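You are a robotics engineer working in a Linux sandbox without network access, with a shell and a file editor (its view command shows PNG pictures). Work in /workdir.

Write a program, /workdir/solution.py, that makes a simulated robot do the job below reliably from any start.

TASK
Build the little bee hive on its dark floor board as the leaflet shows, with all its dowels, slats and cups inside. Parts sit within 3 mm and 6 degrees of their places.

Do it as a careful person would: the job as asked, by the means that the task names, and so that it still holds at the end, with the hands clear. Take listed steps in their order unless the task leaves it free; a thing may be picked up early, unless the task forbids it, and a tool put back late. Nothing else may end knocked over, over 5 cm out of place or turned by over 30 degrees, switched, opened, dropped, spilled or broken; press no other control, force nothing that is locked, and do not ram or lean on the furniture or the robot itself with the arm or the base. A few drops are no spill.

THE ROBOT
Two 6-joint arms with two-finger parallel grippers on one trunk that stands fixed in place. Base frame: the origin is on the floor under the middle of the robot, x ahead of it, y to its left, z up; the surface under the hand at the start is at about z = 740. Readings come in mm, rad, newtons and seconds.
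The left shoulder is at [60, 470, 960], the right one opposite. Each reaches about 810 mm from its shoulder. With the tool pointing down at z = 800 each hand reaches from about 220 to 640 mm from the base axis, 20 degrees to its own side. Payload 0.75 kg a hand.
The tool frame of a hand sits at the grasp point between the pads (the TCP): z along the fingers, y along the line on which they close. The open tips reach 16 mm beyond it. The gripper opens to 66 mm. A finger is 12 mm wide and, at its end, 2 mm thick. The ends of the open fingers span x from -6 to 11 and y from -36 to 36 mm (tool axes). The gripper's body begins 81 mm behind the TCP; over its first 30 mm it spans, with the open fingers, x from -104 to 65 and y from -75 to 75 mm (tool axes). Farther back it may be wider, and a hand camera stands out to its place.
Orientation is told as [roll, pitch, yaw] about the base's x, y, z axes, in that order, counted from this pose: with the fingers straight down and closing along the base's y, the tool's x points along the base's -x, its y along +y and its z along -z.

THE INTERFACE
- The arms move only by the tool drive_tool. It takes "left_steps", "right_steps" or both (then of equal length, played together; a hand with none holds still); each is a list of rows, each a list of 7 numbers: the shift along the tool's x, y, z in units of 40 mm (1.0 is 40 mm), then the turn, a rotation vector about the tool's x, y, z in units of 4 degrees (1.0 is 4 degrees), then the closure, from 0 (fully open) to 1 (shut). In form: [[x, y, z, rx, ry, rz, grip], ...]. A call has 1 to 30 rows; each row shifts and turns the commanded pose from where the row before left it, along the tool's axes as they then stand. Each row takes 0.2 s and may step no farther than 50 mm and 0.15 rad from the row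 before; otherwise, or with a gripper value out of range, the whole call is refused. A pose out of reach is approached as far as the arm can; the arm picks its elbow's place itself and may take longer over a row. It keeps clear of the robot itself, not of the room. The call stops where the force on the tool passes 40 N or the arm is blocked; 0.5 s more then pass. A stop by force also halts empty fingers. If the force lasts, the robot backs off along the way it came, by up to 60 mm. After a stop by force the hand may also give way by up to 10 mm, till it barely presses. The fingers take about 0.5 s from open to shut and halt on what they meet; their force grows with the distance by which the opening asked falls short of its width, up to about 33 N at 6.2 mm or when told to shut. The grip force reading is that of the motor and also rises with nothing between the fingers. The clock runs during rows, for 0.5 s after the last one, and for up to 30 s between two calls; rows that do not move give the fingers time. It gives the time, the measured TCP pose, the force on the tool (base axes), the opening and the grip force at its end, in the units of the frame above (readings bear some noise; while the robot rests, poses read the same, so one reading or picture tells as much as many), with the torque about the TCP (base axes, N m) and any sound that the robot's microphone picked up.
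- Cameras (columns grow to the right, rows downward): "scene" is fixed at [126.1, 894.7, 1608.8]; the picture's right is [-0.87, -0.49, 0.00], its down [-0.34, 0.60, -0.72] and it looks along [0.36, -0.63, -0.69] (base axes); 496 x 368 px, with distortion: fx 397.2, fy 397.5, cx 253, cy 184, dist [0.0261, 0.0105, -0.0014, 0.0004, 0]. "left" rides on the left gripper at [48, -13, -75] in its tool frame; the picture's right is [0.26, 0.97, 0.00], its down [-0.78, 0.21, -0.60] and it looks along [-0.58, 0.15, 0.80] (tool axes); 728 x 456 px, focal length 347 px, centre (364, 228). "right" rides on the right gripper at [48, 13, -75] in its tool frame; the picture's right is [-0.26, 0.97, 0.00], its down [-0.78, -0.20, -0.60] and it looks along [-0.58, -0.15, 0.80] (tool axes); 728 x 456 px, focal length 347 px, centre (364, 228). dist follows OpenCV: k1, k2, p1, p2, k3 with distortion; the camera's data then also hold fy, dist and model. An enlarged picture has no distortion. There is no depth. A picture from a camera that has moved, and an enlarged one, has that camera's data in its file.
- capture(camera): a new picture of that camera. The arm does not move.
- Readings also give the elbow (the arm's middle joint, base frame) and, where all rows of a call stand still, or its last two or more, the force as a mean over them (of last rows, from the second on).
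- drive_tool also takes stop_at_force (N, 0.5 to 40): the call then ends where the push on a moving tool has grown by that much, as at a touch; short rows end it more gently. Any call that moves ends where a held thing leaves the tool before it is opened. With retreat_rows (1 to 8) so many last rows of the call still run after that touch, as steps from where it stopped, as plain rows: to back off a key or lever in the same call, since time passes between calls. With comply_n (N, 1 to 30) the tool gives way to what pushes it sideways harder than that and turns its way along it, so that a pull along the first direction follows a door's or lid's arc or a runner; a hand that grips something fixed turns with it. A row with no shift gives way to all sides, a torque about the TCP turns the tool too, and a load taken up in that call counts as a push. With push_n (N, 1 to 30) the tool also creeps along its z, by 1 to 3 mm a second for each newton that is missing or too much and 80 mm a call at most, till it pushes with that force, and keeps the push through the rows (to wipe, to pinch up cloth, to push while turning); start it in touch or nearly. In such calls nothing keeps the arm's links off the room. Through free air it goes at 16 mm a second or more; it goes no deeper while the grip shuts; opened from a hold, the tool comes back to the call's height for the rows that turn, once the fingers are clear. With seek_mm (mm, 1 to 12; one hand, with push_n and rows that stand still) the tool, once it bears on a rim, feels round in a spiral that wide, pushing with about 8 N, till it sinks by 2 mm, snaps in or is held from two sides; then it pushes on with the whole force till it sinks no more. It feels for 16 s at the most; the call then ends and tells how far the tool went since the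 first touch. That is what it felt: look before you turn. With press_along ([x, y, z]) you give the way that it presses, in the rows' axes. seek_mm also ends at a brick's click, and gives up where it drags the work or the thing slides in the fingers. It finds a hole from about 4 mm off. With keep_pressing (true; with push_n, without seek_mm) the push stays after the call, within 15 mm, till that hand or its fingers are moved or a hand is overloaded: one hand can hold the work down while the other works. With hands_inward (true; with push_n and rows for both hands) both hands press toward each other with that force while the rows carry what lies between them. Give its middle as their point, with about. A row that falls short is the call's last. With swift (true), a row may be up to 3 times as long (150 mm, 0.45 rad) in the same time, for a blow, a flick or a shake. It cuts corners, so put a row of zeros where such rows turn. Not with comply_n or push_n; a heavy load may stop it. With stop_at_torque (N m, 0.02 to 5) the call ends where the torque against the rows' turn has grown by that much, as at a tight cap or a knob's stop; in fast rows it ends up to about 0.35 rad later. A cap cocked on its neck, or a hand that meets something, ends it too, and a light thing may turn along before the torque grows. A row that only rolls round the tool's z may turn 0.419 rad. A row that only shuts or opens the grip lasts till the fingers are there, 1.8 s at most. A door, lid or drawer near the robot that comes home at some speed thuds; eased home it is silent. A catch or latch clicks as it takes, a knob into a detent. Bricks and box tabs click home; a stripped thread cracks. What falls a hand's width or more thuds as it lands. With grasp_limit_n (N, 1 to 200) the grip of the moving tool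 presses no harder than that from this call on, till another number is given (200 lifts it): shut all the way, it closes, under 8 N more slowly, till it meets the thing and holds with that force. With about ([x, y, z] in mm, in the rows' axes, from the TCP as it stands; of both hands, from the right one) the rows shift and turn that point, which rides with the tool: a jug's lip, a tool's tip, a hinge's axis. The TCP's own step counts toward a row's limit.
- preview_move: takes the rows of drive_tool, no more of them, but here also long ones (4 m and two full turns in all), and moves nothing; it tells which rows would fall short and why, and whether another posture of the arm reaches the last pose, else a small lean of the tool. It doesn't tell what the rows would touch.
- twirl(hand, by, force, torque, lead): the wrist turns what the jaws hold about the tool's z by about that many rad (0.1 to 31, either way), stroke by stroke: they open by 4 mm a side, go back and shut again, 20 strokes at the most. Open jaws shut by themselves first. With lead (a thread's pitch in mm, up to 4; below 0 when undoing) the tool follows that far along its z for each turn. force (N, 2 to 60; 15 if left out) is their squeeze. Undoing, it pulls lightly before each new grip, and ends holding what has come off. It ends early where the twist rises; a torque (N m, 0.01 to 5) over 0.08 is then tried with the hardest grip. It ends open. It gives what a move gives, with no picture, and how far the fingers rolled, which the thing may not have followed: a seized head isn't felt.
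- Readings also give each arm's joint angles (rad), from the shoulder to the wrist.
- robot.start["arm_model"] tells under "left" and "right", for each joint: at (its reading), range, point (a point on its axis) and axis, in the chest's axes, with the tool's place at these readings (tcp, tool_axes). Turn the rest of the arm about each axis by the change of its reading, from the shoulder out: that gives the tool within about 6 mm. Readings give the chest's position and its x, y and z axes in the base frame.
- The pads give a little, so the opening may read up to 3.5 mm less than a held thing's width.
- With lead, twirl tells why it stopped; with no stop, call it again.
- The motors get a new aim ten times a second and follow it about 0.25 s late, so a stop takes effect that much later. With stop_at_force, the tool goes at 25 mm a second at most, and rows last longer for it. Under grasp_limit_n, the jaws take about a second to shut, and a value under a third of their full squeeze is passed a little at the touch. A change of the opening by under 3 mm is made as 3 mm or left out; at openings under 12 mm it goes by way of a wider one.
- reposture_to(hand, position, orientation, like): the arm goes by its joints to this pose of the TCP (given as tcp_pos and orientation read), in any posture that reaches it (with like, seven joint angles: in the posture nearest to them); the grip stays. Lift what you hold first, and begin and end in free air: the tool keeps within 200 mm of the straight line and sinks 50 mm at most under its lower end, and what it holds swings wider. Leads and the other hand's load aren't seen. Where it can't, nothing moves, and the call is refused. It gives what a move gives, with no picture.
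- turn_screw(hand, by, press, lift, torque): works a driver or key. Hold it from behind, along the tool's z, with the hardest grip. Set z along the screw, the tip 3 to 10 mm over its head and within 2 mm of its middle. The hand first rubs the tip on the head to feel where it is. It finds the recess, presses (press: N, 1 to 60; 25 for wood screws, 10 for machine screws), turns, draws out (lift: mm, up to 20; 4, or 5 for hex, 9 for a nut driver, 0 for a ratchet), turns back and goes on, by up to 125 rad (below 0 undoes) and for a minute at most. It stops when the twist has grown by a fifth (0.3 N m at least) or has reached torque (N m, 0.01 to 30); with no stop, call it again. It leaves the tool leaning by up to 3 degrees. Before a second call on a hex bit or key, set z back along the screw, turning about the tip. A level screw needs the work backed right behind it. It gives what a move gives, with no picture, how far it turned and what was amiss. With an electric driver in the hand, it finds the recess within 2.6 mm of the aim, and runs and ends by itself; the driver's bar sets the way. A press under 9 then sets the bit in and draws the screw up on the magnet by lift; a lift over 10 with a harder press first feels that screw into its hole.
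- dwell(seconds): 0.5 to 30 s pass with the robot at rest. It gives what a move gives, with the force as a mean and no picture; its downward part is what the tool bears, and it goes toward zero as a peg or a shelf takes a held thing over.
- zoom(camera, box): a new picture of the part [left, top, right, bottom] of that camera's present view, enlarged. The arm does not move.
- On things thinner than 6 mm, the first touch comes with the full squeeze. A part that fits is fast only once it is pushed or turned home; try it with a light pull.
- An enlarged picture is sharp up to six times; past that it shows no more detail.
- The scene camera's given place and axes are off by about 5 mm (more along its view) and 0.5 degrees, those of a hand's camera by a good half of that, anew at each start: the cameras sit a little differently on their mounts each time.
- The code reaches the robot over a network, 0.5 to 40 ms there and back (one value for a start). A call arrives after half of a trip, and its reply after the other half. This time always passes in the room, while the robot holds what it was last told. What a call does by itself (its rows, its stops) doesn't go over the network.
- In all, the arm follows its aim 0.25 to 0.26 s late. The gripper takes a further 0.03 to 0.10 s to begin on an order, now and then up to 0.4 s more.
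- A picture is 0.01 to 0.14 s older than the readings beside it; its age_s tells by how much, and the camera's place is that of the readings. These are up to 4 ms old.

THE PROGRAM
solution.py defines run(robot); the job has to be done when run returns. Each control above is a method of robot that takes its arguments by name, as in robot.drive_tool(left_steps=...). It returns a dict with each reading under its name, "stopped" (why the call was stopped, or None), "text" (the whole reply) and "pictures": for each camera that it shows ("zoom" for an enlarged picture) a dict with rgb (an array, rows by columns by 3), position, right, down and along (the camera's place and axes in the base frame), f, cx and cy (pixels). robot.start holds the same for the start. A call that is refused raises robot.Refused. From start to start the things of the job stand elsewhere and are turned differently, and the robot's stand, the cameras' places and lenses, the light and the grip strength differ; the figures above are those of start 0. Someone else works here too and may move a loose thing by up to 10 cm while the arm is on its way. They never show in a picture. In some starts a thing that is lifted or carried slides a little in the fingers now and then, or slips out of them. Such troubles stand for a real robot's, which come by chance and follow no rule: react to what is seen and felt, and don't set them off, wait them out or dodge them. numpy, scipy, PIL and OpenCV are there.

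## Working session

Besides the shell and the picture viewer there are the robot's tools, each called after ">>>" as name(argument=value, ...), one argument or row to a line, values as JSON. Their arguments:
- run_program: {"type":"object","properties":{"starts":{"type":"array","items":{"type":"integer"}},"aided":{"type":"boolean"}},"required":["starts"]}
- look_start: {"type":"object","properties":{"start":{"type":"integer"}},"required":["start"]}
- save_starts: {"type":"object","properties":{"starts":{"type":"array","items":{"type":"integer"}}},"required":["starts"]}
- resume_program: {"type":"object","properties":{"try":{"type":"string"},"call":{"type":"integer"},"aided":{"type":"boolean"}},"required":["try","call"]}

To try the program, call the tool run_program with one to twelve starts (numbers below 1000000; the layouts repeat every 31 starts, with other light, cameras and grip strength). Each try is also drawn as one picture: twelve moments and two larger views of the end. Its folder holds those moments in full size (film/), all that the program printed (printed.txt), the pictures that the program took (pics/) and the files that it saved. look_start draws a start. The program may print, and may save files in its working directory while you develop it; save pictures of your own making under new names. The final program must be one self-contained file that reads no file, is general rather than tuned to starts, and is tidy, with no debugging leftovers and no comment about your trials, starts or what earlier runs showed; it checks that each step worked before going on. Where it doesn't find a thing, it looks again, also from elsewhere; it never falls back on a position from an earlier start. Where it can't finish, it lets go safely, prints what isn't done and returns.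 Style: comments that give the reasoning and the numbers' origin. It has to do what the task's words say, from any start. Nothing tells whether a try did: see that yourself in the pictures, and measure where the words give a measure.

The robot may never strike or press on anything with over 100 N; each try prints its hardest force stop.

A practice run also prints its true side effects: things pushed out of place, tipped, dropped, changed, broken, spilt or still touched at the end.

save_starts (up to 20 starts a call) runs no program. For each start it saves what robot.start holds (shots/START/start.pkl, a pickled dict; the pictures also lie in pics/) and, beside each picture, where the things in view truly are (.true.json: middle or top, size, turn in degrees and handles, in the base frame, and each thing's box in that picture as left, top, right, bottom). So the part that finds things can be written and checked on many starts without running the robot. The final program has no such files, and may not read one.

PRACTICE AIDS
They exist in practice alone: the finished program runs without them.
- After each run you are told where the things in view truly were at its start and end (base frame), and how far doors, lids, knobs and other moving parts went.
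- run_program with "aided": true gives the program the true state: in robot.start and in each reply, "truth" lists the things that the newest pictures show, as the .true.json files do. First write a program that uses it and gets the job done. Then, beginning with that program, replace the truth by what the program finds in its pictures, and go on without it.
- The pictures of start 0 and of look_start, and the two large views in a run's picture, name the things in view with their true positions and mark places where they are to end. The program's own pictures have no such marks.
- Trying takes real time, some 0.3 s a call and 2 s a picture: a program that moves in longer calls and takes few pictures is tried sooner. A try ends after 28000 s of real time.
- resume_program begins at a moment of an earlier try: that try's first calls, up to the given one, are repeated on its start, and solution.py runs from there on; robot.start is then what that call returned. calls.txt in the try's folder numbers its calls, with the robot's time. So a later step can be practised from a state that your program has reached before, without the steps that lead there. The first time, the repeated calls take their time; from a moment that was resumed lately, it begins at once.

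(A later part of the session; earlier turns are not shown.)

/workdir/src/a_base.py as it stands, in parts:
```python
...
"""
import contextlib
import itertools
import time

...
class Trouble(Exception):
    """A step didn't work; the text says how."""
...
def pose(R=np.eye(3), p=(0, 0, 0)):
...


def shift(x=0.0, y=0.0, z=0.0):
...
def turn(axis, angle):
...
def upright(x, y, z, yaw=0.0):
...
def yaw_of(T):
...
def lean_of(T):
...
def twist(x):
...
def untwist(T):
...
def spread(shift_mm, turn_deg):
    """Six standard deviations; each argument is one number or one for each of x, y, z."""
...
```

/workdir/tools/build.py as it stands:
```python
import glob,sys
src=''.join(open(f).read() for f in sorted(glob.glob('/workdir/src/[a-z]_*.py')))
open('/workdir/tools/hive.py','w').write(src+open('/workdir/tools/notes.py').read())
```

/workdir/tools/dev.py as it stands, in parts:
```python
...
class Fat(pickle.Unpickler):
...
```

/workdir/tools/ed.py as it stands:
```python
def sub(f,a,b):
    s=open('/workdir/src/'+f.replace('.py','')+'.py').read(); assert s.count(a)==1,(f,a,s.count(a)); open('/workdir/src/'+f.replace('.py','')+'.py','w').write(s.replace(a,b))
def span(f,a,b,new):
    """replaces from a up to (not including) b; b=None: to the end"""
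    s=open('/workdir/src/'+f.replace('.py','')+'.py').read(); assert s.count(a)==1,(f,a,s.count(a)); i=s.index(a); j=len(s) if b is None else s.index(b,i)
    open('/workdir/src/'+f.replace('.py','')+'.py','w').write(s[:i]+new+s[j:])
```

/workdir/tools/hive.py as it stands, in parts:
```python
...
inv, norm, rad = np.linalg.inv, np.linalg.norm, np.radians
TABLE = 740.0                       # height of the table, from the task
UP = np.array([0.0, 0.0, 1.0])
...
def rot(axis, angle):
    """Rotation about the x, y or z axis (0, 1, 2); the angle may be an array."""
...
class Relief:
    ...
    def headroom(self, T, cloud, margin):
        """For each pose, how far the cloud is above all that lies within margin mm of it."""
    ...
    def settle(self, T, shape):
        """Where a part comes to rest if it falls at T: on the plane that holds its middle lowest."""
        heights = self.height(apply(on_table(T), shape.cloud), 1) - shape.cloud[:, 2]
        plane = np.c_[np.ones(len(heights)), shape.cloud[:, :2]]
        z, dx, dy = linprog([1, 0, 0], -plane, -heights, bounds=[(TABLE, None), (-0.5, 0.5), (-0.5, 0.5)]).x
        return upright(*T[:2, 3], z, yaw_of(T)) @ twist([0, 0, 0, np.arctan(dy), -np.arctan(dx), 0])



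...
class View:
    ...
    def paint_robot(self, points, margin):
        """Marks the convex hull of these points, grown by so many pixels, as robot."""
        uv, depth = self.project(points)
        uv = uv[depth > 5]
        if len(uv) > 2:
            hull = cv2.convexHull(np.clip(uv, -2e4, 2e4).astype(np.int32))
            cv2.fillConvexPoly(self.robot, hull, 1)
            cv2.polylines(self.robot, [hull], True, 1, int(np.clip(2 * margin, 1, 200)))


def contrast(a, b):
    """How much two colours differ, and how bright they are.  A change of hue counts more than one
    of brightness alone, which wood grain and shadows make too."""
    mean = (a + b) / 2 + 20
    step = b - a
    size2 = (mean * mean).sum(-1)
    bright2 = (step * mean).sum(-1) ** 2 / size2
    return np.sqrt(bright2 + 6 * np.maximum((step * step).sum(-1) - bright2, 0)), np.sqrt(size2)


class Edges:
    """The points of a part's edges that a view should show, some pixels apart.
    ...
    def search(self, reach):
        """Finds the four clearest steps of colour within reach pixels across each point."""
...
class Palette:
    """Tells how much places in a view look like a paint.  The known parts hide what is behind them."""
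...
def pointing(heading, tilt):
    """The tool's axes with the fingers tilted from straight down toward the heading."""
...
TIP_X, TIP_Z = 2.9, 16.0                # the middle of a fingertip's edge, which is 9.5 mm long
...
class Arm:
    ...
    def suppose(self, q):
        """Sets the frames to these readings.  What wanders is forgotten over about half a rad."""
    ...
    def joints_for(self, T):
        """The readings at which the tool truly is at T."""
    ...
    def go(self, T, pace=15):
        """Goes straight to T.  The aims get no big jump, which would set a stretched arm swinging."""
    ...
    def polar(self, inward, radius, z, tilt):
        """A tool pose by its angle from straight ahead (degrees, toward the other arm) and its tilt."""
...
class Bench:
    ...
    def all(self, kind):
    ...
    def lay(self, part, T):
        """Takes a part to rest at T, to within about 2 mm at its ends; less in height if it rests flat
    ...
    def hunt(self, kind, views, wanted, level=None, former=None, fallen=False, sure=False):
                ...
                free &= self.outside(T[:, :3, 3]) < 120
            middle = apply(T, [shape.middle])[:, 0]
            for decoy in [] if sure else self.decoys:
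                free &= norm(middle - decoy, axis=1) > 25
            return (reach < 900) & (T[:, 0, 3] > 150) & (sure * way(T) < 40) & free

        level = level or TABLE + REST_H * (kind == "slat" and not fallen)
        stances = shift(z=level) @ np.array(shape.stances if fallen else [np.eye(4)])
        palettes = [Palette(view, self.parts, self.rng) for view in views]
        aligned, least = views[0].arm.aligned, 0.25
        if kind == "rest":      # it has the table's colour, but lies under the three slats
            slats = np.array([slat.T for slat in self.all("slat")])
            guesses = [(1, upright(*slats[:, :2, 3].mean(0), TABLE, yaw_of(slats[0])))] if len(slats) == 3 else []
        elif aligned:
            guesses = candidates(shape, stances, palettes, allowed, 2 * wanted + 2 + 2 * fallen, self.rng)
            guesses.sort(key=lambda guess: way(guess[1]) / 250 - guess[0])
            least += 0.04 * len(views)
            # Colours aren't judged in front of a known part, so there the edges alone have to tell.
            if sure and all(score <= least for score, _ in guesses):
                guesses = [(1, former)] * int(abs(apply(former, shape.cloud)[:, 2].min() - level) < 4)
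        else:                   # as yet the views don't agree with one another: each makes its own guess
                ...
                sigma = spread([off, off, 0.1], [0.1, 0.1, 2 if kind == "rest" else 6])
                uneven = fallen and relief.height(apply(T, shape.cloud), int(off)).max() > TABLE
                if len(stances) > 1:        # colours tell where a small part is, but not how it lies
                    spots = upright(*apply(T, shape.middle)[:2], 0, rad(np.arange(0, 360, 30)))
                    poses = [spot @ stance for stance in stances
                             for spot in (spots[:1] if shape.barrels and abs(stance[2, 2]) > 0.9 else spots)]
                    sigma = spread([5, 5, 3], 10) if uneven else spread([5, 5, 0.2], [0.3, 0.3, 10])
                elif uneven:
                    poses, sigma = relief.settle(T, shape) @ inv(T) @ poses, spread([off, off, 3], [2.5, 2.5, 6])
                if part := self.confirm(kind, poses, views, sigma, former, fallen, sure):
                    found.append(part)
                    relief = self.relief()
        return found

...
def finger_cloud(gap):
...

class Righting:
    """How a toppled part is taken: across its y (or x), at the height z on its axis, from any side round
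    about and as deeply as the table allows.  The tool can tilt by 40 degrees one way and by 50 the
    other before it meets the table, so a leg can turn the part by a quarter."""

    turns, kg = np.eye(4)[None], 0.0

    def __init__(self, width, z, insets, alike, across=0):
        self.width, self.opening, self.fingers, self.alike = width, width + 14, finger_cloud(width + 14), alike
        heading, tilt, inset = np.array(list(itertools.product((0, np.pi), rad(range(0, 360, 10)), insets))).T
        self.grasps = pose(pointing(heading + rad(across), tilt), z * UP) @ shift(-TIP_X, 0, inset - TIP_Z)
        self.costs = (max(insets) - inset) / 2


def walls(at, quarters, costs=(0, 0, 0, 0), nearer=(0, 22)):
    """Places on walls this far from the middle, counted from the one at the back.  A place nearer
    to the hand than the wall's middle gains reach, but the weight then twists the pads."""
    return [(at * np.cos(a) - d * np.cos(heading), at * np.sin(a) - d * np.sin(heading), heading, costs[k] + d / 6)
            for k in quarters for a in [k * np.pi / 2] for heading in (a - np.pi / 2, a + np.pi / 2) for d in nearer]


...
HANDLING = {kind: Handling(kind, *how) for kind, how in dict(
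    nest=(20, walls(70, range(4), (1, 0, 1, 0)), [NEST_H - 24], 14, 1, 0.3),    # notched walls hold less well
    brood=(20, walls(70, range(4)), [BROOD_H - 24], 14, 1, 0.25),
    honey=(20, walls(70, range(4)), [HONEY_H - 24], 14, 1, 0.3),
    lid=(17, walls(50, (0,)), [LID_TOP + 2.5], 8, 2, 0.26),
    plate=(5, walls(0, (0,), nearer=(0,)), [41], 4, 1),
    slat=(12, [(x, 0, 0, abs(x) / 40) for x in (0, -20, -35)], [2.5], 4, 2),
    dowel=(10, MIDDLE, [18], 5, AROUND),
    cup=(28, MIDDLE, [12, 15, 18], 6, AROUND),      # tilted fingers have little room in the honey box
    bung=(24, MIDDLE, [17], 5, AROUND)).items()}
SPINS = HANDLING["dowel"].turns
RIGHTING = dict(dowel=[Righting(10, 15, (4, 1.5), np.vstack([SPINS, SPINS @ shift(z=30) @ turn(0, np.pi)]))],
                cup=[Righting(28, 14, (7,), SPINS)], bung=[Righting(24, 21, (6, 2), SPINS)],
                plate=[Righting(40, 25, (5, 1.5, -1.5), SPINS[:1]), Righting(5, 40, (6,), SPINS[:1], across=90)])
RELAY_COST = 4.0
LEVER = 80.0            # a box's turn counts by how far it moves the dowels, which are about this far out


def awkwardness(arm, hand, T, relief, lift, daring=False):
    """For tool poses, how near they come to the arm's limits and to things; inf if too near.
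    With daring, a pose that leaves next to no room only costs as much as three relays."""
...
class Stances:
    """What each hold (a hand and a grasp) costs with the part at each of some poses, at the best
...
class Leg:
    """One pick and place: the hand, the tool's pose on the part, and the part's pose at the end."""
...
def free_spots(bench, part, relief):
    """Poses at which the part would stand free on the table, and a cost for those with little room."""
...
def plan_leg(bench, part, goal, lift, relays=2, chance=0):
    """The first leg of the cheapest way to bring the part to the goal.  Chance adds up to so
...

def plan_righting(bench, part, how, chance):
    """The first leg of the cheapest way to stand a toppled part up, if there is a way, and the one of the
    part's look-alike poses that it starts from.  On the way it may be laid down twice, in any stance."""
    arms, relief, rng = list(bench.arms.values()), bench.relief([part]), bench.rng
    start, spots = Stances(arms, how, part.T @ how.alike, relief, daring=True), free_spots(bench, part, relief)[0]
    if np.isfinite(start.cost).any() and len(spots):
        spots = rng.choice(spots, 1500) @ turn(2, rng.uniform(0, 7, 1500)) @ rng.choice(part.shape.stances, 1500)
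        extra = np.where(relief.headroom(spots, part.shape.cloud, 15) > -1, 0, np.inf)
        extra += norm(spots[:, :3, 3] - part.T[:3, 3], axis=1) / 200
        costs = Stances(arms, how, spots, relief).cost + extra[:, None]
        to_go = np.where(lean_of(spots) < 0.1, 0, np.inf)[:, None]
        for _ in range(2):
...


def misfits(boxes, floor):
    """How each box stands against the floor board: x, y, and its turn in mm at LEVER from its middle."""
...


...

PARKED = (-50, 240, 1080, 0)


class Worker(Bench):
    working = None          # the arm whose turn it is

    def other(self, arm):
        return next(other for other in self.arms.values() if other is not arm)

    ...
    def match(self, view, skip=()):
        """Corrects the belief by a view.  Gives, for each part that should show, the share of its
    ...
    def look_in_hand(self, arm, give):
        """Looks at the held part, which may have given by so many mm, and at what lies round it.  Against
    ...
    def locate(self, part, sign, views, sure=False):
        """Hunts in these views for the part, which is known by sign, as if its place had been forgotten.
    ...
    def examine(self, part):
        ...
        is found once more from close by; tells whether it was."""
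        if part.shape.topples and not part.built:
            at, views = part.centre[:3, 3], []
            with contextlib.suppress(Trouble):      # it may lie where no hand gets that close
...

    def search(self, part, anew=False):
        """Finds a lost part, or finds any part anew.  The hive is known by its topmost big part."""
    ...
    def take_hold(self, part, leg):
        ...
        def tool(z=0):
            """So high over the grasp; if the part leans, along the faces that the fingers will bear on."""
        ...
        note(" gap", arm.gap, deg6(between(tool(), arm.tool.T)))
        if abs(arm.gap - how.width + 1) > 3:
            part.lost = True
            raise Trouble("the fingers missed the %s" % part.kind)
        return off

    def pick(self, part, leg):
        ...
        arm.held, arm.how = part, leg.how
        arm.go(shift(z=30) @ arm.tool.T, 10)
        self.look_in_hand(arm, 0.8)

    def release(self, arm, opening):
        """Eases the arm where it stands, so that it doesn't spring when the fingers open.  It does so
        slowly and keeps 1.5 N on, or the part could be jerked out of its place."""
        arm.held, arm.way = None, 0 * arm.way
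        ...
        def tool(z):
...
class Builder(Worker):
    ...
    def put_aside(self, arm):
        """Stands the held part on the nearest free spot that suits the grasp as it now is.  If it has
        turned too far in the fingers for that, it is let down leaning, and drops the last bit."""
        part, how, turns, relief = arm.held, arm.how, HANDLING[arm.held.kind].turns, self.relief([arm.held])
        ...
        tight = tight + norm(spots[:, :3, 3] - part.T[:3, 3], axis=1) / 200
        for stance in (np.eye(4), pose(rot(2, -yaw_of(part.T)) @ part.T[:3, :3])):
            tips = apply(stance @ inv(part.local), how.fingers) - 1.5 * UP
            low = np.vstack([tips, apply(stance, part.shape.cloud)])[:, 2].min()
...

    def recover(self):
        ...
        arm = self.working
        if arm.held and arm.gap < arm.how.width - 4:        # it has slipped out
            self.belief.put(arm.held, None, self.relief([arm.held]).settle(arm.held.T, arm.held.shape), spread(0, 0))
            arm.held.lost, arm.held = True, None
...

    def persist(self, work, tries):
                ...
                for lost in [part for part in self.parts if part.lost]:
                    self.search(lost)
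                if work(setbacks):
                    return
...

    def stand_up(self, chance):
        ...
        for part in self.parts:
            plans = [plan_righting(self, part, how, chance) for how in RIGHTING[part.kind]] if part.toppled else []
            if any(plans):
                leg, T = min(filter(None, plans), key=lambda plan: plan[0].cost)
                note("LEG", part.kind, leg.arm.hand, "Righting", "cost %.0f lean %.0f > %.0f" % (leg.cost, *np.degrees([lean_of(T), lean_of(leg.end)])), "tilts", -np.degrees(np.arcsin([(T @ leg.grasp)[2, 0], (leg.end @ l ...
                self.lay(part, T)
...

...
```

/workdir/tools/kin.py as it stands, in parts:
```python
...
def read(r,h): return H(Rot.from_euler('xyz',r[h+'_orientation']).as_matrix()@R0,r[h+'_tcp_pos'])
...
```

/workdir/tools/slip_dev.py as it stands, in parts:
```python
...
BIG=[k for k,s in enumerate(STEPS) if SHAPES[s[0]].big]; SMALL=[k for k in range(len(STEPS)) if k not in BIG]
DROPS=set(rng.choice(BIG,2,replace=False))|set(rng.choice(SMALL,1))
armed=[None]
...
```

```bash
cd /workdir; cp -r src old/src047; cat > /tmp/e48.py <<'EOF'
import sys; sys.path.insert(0,'/workdir/tools')
from ed import *
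# (c) the edges of known parts can't pass for a slat
sub('a_base','import contextlib\n','import contextlib\nimport copy\n')
sub('d_vision','''            cv2.polylines(self.robot, [hull], True, 1, int(np.clip(2 * margin, 1, 200)))
''','''            cv2.polylines(self.robot, [hull], True, 1, int(np.clip(2 * margin, 1, 200)))

    def without(self, parts):
        """The same view with the edges of these parts painted out, 2 pixels to either side."""
        view, back, edges = copy.copy(self), inv(self.T), np.zeros_like(self.robot)
        poses = {part: back @ part.T for part in parts}
        for part in parts:
            columns, rows = np.round(Edges(self, part, poses, 2).uv).astype(int).T
            edges[rows, columns] = 1
        view.robot = self.robot | cv2.dilate(edges, np.ones((5, 5)))
        return view
''')
sub('g_bench','''        palettes = [Palette(view, self.parts, self.rng) for view in views]
        aligned, least = views[0].arm.aligned, 0.25
''','''        palettes = [Palette(view, self.parts, self.rng) for view in views]
        aligned, least = views[0].arm.aligned, 0.25
        if kind == "slat" and fallen:       # it has only long straight edges, and those of other things would pass
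            views = [view.without(self.parts) for view in views]
''')
sub('g_bench','''                    poses, sigma = relief.settle(T, shape) @ inv(T) @ poses, spread([off, off, 3], [2.5, 2.5, 6])
''','''                    poses, sigma = [relief.settle(T, shape) for T in poses], spread([off, off, 3], [2.5, 2.5, 6])
''')
sub('c_shapes','bounds=[(TABLE, None), (-0.5, 0.5), (-0.5, 0.5)]','bounds=[(TABLE, None), (-0.6, 0.6), (-0.6, 0.6)]')
sub('i_skills','''        if part.shape.topples and not part.built:
''','''        if (part.shape.topples or part.kind == "slat") and not part.built:
''')
# (a)
sub('j_job','''                    self.search(lost)
''','''                    self.search(lost, anew=setbacks > 1)
''')
# (d) narrow side
sub('i_skills','''        if abs(arm.gap - how.width + 1) > 3:
            part.lost = True
''','''        if abs(arm.gap - how.width + 1) > 3 and not on_edge(part, arm):
            part.lost = True
''')
sub('i_skills','''        arm.go(shift(z=30) @ arm.tool.T, 10)
        self.look_in_hand(arm, 0.8)
''','''        arm.go(shift(z=30) @ arm.tool.T, 10)
        if on_edge(part, arm):
            part.local = part.local @ shift(0, 4, 6) @ turn(0, np.pi / 2)
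            raise Trouble("the slat lies on its narrow side")
        self.look_in_hand(arm, 0.8)
''')
sub('i_skills','''PARKED = (-50, 240, 1080, 0)

''','''PARKED = (-50, 240, 1080, 0)


def on_edge(part, arm):
    """A slat on its narrow side looks much like one that lies flat, but the fingers read 7 mm instead of 11."""
    return part.kind == "slat" and abs(arm.gap - 7) < 1.2

''')
sub('j_job','''        if arm.held and arm.gap < arm.how.width - 4:        # it has slipped out
''','''        if arm.held and arm.gap < arm.how.width / 2:        # it has slipped out
''')
sub('j_job','''        turned too far in the fingers for that, it is let down leaning, and drops the last bit."""''','''        turned too far in the fingers for that, it is let down leaning, and tips over the last bit."""''')
sub('j_job','''        for stance in (np.eye(4), pose(rot(2, -yaw_of(part.T)) @ part.T[:3, :3])):
''','''        lean = untwist(pose(rot(2, -yaw_of(part.T)) @ part.T[:3, :3]))
        for stance in (twist(share * lean) for share in (0, 0.5, 1)):
''')
# (e)
sub('h_plan','''    slat=(12, [(x, 0, 0, abs(x) / 40) for x in (0, -20, -35)], [2.5], 4, 2),
''','''    slat=(12, [(x, 0, 0, abs(x) / 40 + 6 * (abs(x) > 50)) for x in (0, -20, -35, -62, 62)], [2.5], 4, 2),
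''')
# (f) lengthwise
span('h_plan','''class Righting:''','''def walls(''','''class Righting:
    """How a toppled part is taken: across its x, y or z (axis 0, 1, 2), at the height z on its own axis,
    from any side round about and as deeply as the table allows.  The tool can tilt by 40 degrees one way
    and by 50 the other before it meets the table, so a leg can turn the part by a quarter."""

    turns, kg = np.eye(4)[None], 0.0

    def __init__(self, axis, width, z, insets):
        self.width, self.opening, self.fingers = width, width + 14, finger_cloud(width + 14)
        heading, tilt, inset = np.array(list(itertools.product((0, np.pi), rad(range(0, 360, 10)), insets))).T
        R = [rot(2, np.pi / 2), np.eye(3), rot(0, np.pi / 2)][axis] @ pointing(heading, tilt)
        self.grasps = pose(R, z * UP) @ shift(-TIP_X, 0, inset - TIP_Z)
        self.costs = (max(insets) - inset) / 2


''')
span('h_plan','''SPINS = HANDLING''','''RELAY_COST =''','''SPINS = HANDLING["dowel"].turns
# The poses in which a toppled part looks the same, and the ways to take it.  A dowel that has rolled
# against something can still be taken by its ends.
RIGHTING = dict(
    dowel=(np.vstack([SPINS, SPINS @ shift(z=30) @ turn(0, np.pi)]),
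           [Righting(1, 10, 15, (4, 1.5)), Righting(2, 30, 15, (2,))]),
    cup=(SPINS, [Righting(1, 28, 14, (7,))]),
    bung=(SPINS, [Righting(1, 24, 21, (6, 2))]),
    plate=(SPINS[:1], [Righting(1, 40, 25, (5, 1.5, -1.5)), Righting(0, 5, 40, (6,))]))
''')
span('h_plan','''def plan_righting(''','''def misfits(''','''def plan_righting(bench, part, chance):
    """The first leg of the cheapest way to stand a toppled part up, if there is a way, and the one of the
    part's look-alike poses that it starts from.  On the way it may be laid down twice, in any stance."""
    def costs_at(poses, daring=False):
        return np.hstack([Stances(arms, how, poses, relief, daring=daring).cost for how in hows])

    arms, relief, rng = list(bench.arms.values()), bench.relief([part]), bench.rng
    alike, hows = RIGHTING[part.kind]
    start, spots = costs_at(part.T @ alike, daring=True), free_spots(bench, part, relief)[0]
    if np.isfinite(start).any() and len(spots):
        spots = rng.choice(spots, 1500) @ turn(2, rng.uniform(0, 7, 1500)) @ rng.choice(part.shape.stances, 1500)
        extra = np.where(relief.headroom(spots, part.shape.cloud, 15) > -1, 0, np.inf)
        costs = costs_at(spots) + (extra + norm(spots[:, :3, 3] - part.T[:3, 3], axis=1) / 200)[:, None]
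        to_go = np.where(lean_of(spots) < 0.1, 0, np.inf)[:, None]
        for _ in range(2):
            to_go = np.minimum(to_go, RELAY_COST + (costs + (costs + to_go).min(0)).min(1, keepdims=True))
        total = start.min(0) + chance * rng.random(costs.shape[1]) + costs + to_go
        spot, hold = np.unravel_index(total.argmin(), total.shape)
        if np.isfinite(total.min()):
            holds = [(arm, how, grasp) for how in hows for arm in arms for grasp in how.grasps]
            return Leg(*holds[hold], spots[spot], False, total.min()), part.T @ alike[start[:, hold].argmin()]


''')
sub('j_job','''            plans = [plan_righting(self, part, how, chance) for how in RIGHTING[part.kind]] if part.toppled else []
            if any(plans):
                leg, T = min(filter(None, plans), key=lambda plan: plan[0].cost)
''','''            if part.toppled and (plan := plan_righting(self, part, chance)):
                leg, T = plan
''')
EOF
python3 /tmp/e48.py && python3 tools/build.py; sed -n '/DROPPED dowel/,$p' runs/047_start341/log.txt | grep  "LEG\|TROUBLE\|FOUND" | sed -n 1,30p | cut -c1-200; ls runs/047_start341/ck runs/047_start336/ck runs/047_start345/ck | tr '\n' ' '; sed -n 80,140p tools/dev.py
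```

```text
304 TROUBLE let fall
312 FOUND dowel [ -19.4   -2.9    5.0 -111.6   49.0   72.9] [437.3 243.0 745.0] lean 90.0
318 FOUND dowel [ -1.8  29.8   0.2  -0.0   0.0 179.4] [435.5 272.8 745.1] lean 90.0
318 LEG dowel left Righting cost 13 lean 90 > 90 tilts [ 0.0 -0.0] [437.7 242.9 745.1] [462.5 260.4 745.0]
341 FOUND dowel [  1.1  29.2  -0.0   0.0   0.1 179.5] [463.1 290.1 745.0] lean 89.9
341 LEG dowel left Righting cost 5 lean 90 > 0 tilts [-40.1  50.0] [461.6 260.1 745.0] [439.1 275.4 740.0]
348 TROUBLE the dowel isn't between the fingers
355 FOUND dowel [ 48.2 -33.0  -0.1   0.3  -0.3 -86.0] [509.9 227.3 744.9] lean 89.9
361 FOUND dowel [ 0.3  1.2  0.2 -0.0  0.2 -2.6] [510.2 228.5 745.2] lean 90.1
361 LEG dowel left True tilt 10 [336.6 190.7 740.0] [461.5  49.0 816.9]
386 LEG dowel left True tilt 20 [292.1 329.9 740.0] [462.7 189.0 816.9]
448 LEG brood left True tilt 10 [573.2 581.0 739.9] [508.3 118.3 830.2]
480 LEG dowel left True tilt 20 [306.0 407.3 740.0] [463.5  47.3 867.0]
504 TROUBLE no hand can bring the dowel to its place
504 TROUBLE no hand can bring the dowel to its place
504 TROUBLE no hand can bring the dowel to its place
504 TROUBLE no hand can bring the dowel to its place
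504 TROUBLE no hand can bring the dowel to its place
504 TROUBLE no hand can bring the dowel to its place
504 TROUBLE no hand can bring the dowel to its place
504 TROUBLE no hand can bring the dowel to its place
504 TROUBLE no hand can bring the dowel to its place
504 TROUBLE no hand can bring the dowel to its place
504 TROUBLE no hand can bring the dowel to its place
504 TROUBLE no hand can bring the dowel to its place
504 TROUBLE no hand can bring the dowel to its place
504 TROUBLE no hand can bring the dowel to its place
504 TROUBLE no hand can bring the dowel to its place
504 TROUBLE no hand can bring the dowel to its place
504 TROUBLE no hand can bring the dowel to its place
runs/047_start336/ck: v0095.pkl v0119.pkl v0124.pkl v0127.pkl v0179.pkl v0210.pkl v0229.pkl v0234.pkl v0239.pkl v0244.pkl v0249.pkl v0254.pkl v0264.pkl v0279.pkl v0293.pkl  runs/047_start341/ck: v0105.pkl v0129.pkl v0184.pkl v0212.pkl  runs/047_start345/ck: v0095.pkl v0122.pkl def unpickle(path):
    out=[]
    with open(path,'rb') as f:
        while True:
            try: out.append(pickle.load(f))
            except EOFError: return out
```

```bash
cd /workdir; cat > /tmp/t48.py <<'EOF'
import sys; sys.path.insert(0,'/workdir/tools')
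from dev import *
hv.LOG=sys.stdout
def load(p):
    w,c,v=Fat(open(p,'rb')).load()
    if isinstance(v,View): v.smooth=cv2.GaussianBlur(v.rgb.astype(np.float32),(0,0),0.8)
    return w,v
def rebind(v,w):
    v.arm=w.arms[v.arm.hand]; v.camera=v.arm.camera; return v
d='/workdir/runs/047_start336/ck/'
w,v=load(d+'v0234.pkl'); v1=rebind(load(d+'v0229.pkl')[1],w)
w.match(v)
sl=[p for p in w.all('slat') if abs(p.T[0,3]-368)<4 and abs(p.T[1,3]+119)<3][0]
t=time.time(); print(w.locate(sl,sl,[v1,v]),time.time()-t)
t=time.time(); print(w.locate(sl,sl,[v1,v],sure=True),time.time()-t)
for p in w.all('slat'): print(p.T[:3,3],p.built)
nest=w.all('nest')[0]
t=time.time(); leg=plan_leg(w,sl,nest.T@shift(0,0,51),29); print(leg.arm.hand,leg.final,leg.cost,leg.grasp[:3,3],time.time()-t)
# a dowel against the floor board
fl=w.all('floor')[0]; dw=[p for p in w.all('dowel') if not p.built][0]
for x,y,yaw in [(0,106,0),(0,-106,0),(-116,0,90),(40,105.5,0),(102,0,90),(-116,50,80)]:
    w.lay(dw,fl.T@upright(x,y,0,rad(yaw))@dw.shape.stances[1])
    t=time.time(); pl=plan_righting(w,dw,0)
    print((x,y,yaw),pl and (pl[0].arm.hand,pl[0].how.width,round(pl[0].cost,1),np.degrees(lean_of(pl[0].end)),pl[0].end[:3,3],(pl[1]@pl[0].grasp)[:3,2]),round(time.time()-t,1))
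for kind in ('cup','plate','bung'):
    p=w.all(kind)[0]
    if p.built: p.built=False
    T0=p.T
    for st in p.shape.stances[1:]:
        w.lay(p,upright(330,20,TABLE,1.0)@st); t=time.time(); pl=plan_righting(w,p,0)
        print(kind,round(np.degrees(lean_of(st))),pl and (pl[0].arm.hand,pl[0].how.width,round(pl[0].cost,1),np.degrees(lean_of(pl[0].end)).round()),round(time.time()-t,1))
    w.lay(p,T0)
EOF
python3 /tmp/t48.py 2>&1 | cut -c1-220 | head -70
```

```text
0   see  ne80/188 li100/74 ho92/262 fl89/110 sl65/80 sl98/50 re84/68 pl82/79 cu81/50 cu78/54
0 score 1.5
0 confirm slat [ 355.0 -136.0  752.0] [ 352.0 -137.0  751.0] lean 2 yaw -178 0.97 -9
0 confirm slat [ 365.0 -136.0  752.0] [ 353.0 -137.0  753.0] lean 7 yaw -178 0.96 -7
0 confirm slat [ 345.0 -137.0  752.0] [ 352.0 -137.0  751.0] lean 2 yaw -178 0.97 -9
0 confirm slat [ 375.0 -136.0  752.0] [ 353.0 -137.0  753.0] lean 7 yaw -178 0.96 -8
0 confirm slat [ 335.0 -137.0  752.0] [ 351.0 -137.0  752.0] lean 3 yaw -178 0.6 -18
0 FOUND slat [-15.8 -17.8  -7.1  10.2   3.4 179.3] [ 352.8 -136.8  752.8] lean 6.8
True 0.5263686180114746
0 score 1.5
0 confirm slat [ 355.0 -136.0  752.0] [ 352.0 -137.0  751.0] lean 2 yaw 2 0.98 -7
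0 confirm slat [ 345.0 -136.0  752.0] [ 352.0 -137.0  751.0] lean 2 yaw 2 0.98 -6
0 confirm slat [ 365.0 -136.0  752.0] [ 352.0 -137.0  750.0] lean 9 yaw 2 0.98 -7
0 confirm slat [ 335.0 -137.0  752.0] [ 351.0 -137.0  752.0] lean 2 yaw 2 0.97 -7
0 confirm slat [ 375.0 -135.0  752.0] [ 352.0 -137.0  751.0] lean 2 yaw 2 0.97 -7
0 FOUND slat [  -1.2   -0.1   -1.5   -8.8   -6.4 -179.6] [ 351.6 -136.9  751.4] lean 2.1
True 0.4541008472442627
[ 351.6 -136.9  751.4] False
[ 323.8 -120.6  751.9] False
[489.6 152.7 821.2] True
right False 19.19747786486449 [62.8  0.0 19.6] 4.558656454086304
(0, 106, 0) ('left', 30, np.float64(23.0), np.float64(90.0), array([425.7, 268.7, 745.0]), array([-0.0, -0.5, -0.9])) 3.0
(0, -106, 0) None 0.1
(-116, 0, 90) ('left', 30, np.float64(26.0), np.float64(90.0), array([451.6, 289.5, 745.0]), array([ 0.7, -0.0, -0.7])) 3.0
(40, 105.5, 0) ('left', 30, np.float64(22.8), np.float64(90.0), array([566.9, 310.3, 745.0]), array([-0.0, -0.6, -0.8])) 2.9
(102, 0, 90) None 0.0
(-116, 50, 80) None 0.1
cup 90 ('right', 28, np.float64(10.3), np.float64(90.0)) 1.3
cup 180 ('left', 28, np.float64(17.0), np.float64(180.0)) 1.5
plate 90 ('left', 40, np.float64(39.7), np.float64(90.0)) 3.8
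plate 41 ('left', 40, np.float64(1.7), np.float64(0.0)) 3.4
plate 119 ('left', 40, np.float64(14.4), np.float64(41.0)) 3.2
plate 90 ('left', 5, np.float64(6.6), np.float64(90.0)) 3.2
plate 90 ('left', 5, np.float64(5.3), np.float64(0.0)) 3.1
bung 90 ('right', 24, np.float64(8.0), np.float64(72.0)) 2.2
bung 72 ('right', 24, np.float64(7.8), np.float64(72.0)) 2.3
bung 180 ('right', 24, np.float64(26.6), np.float64(180.0)) 2.5
```

```bash
cd /workdir; python3 - <<'EOF'
s=open('tools/slip_dev.py').read()
s=s.replace("DROPS=set(rng.choice(BIG,2,replace=False))|set(rng.choice(SMALL,1))","DROPS=set(rng.choice([4,5,6],2,replace=False))|set(rng.choice([0,1,7],1)); del hv.STEPS[8:]")
open('solution.py','w').write(s)
EOF
cat > /tmp/t49.py <<'EOF'
exec(open('/tmp/t48.py').read().split("w.match(v)")[0])
sl=[p for p in w.all('slat') if abs(p.T[0,3]-368)<4 and abs(p.T[1,3]+119)<3][0]
b=w
for hand in ('right','left'):
  for tilt in (0,5):
    arm=w.arms[hand]; how=HANDLING['slat']; g=how.grasps[2+tilt]
    w.belief.put(sl,arm.tool,inv(g)@shift(0,4,6)@turn(0,np.pi/2),spread(0,0)); arm.held,arm.how=sl,how
    arm.suppose(arm.joints_for(arm.polar(0,350,850,10)))
    w.set_down=lambda arm,end: print(hand,'end',end[:3,3],np.degrees(lean_of(end)),(end@inv(sl.local))[:3,2])
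    t=time.time(); w.put_aside(arm); print(time.time()-t); arm.held=None
EOF
python3 /tmp/t49.py 2>&1 | tail
```

```text
right end [ 415.2 -389.0  752.9] 45.000750841370575 [-0.4  0.6 -0.7]
0.13010787963867188
right end [ 439.1 -389.0  769.1] 45.00000000557802 [ 0.4  0.6 -0.7]
0.10265994071960449
left end [415.2 465.3 752.9] 44.99995717254797 [-0.2  0.7 -0.7]
0.12772583961486816
left end [415.2 465.3 769.1] 44.999999999964494 [-0.5  0.5 -0.7]
0.16716527938842773
```

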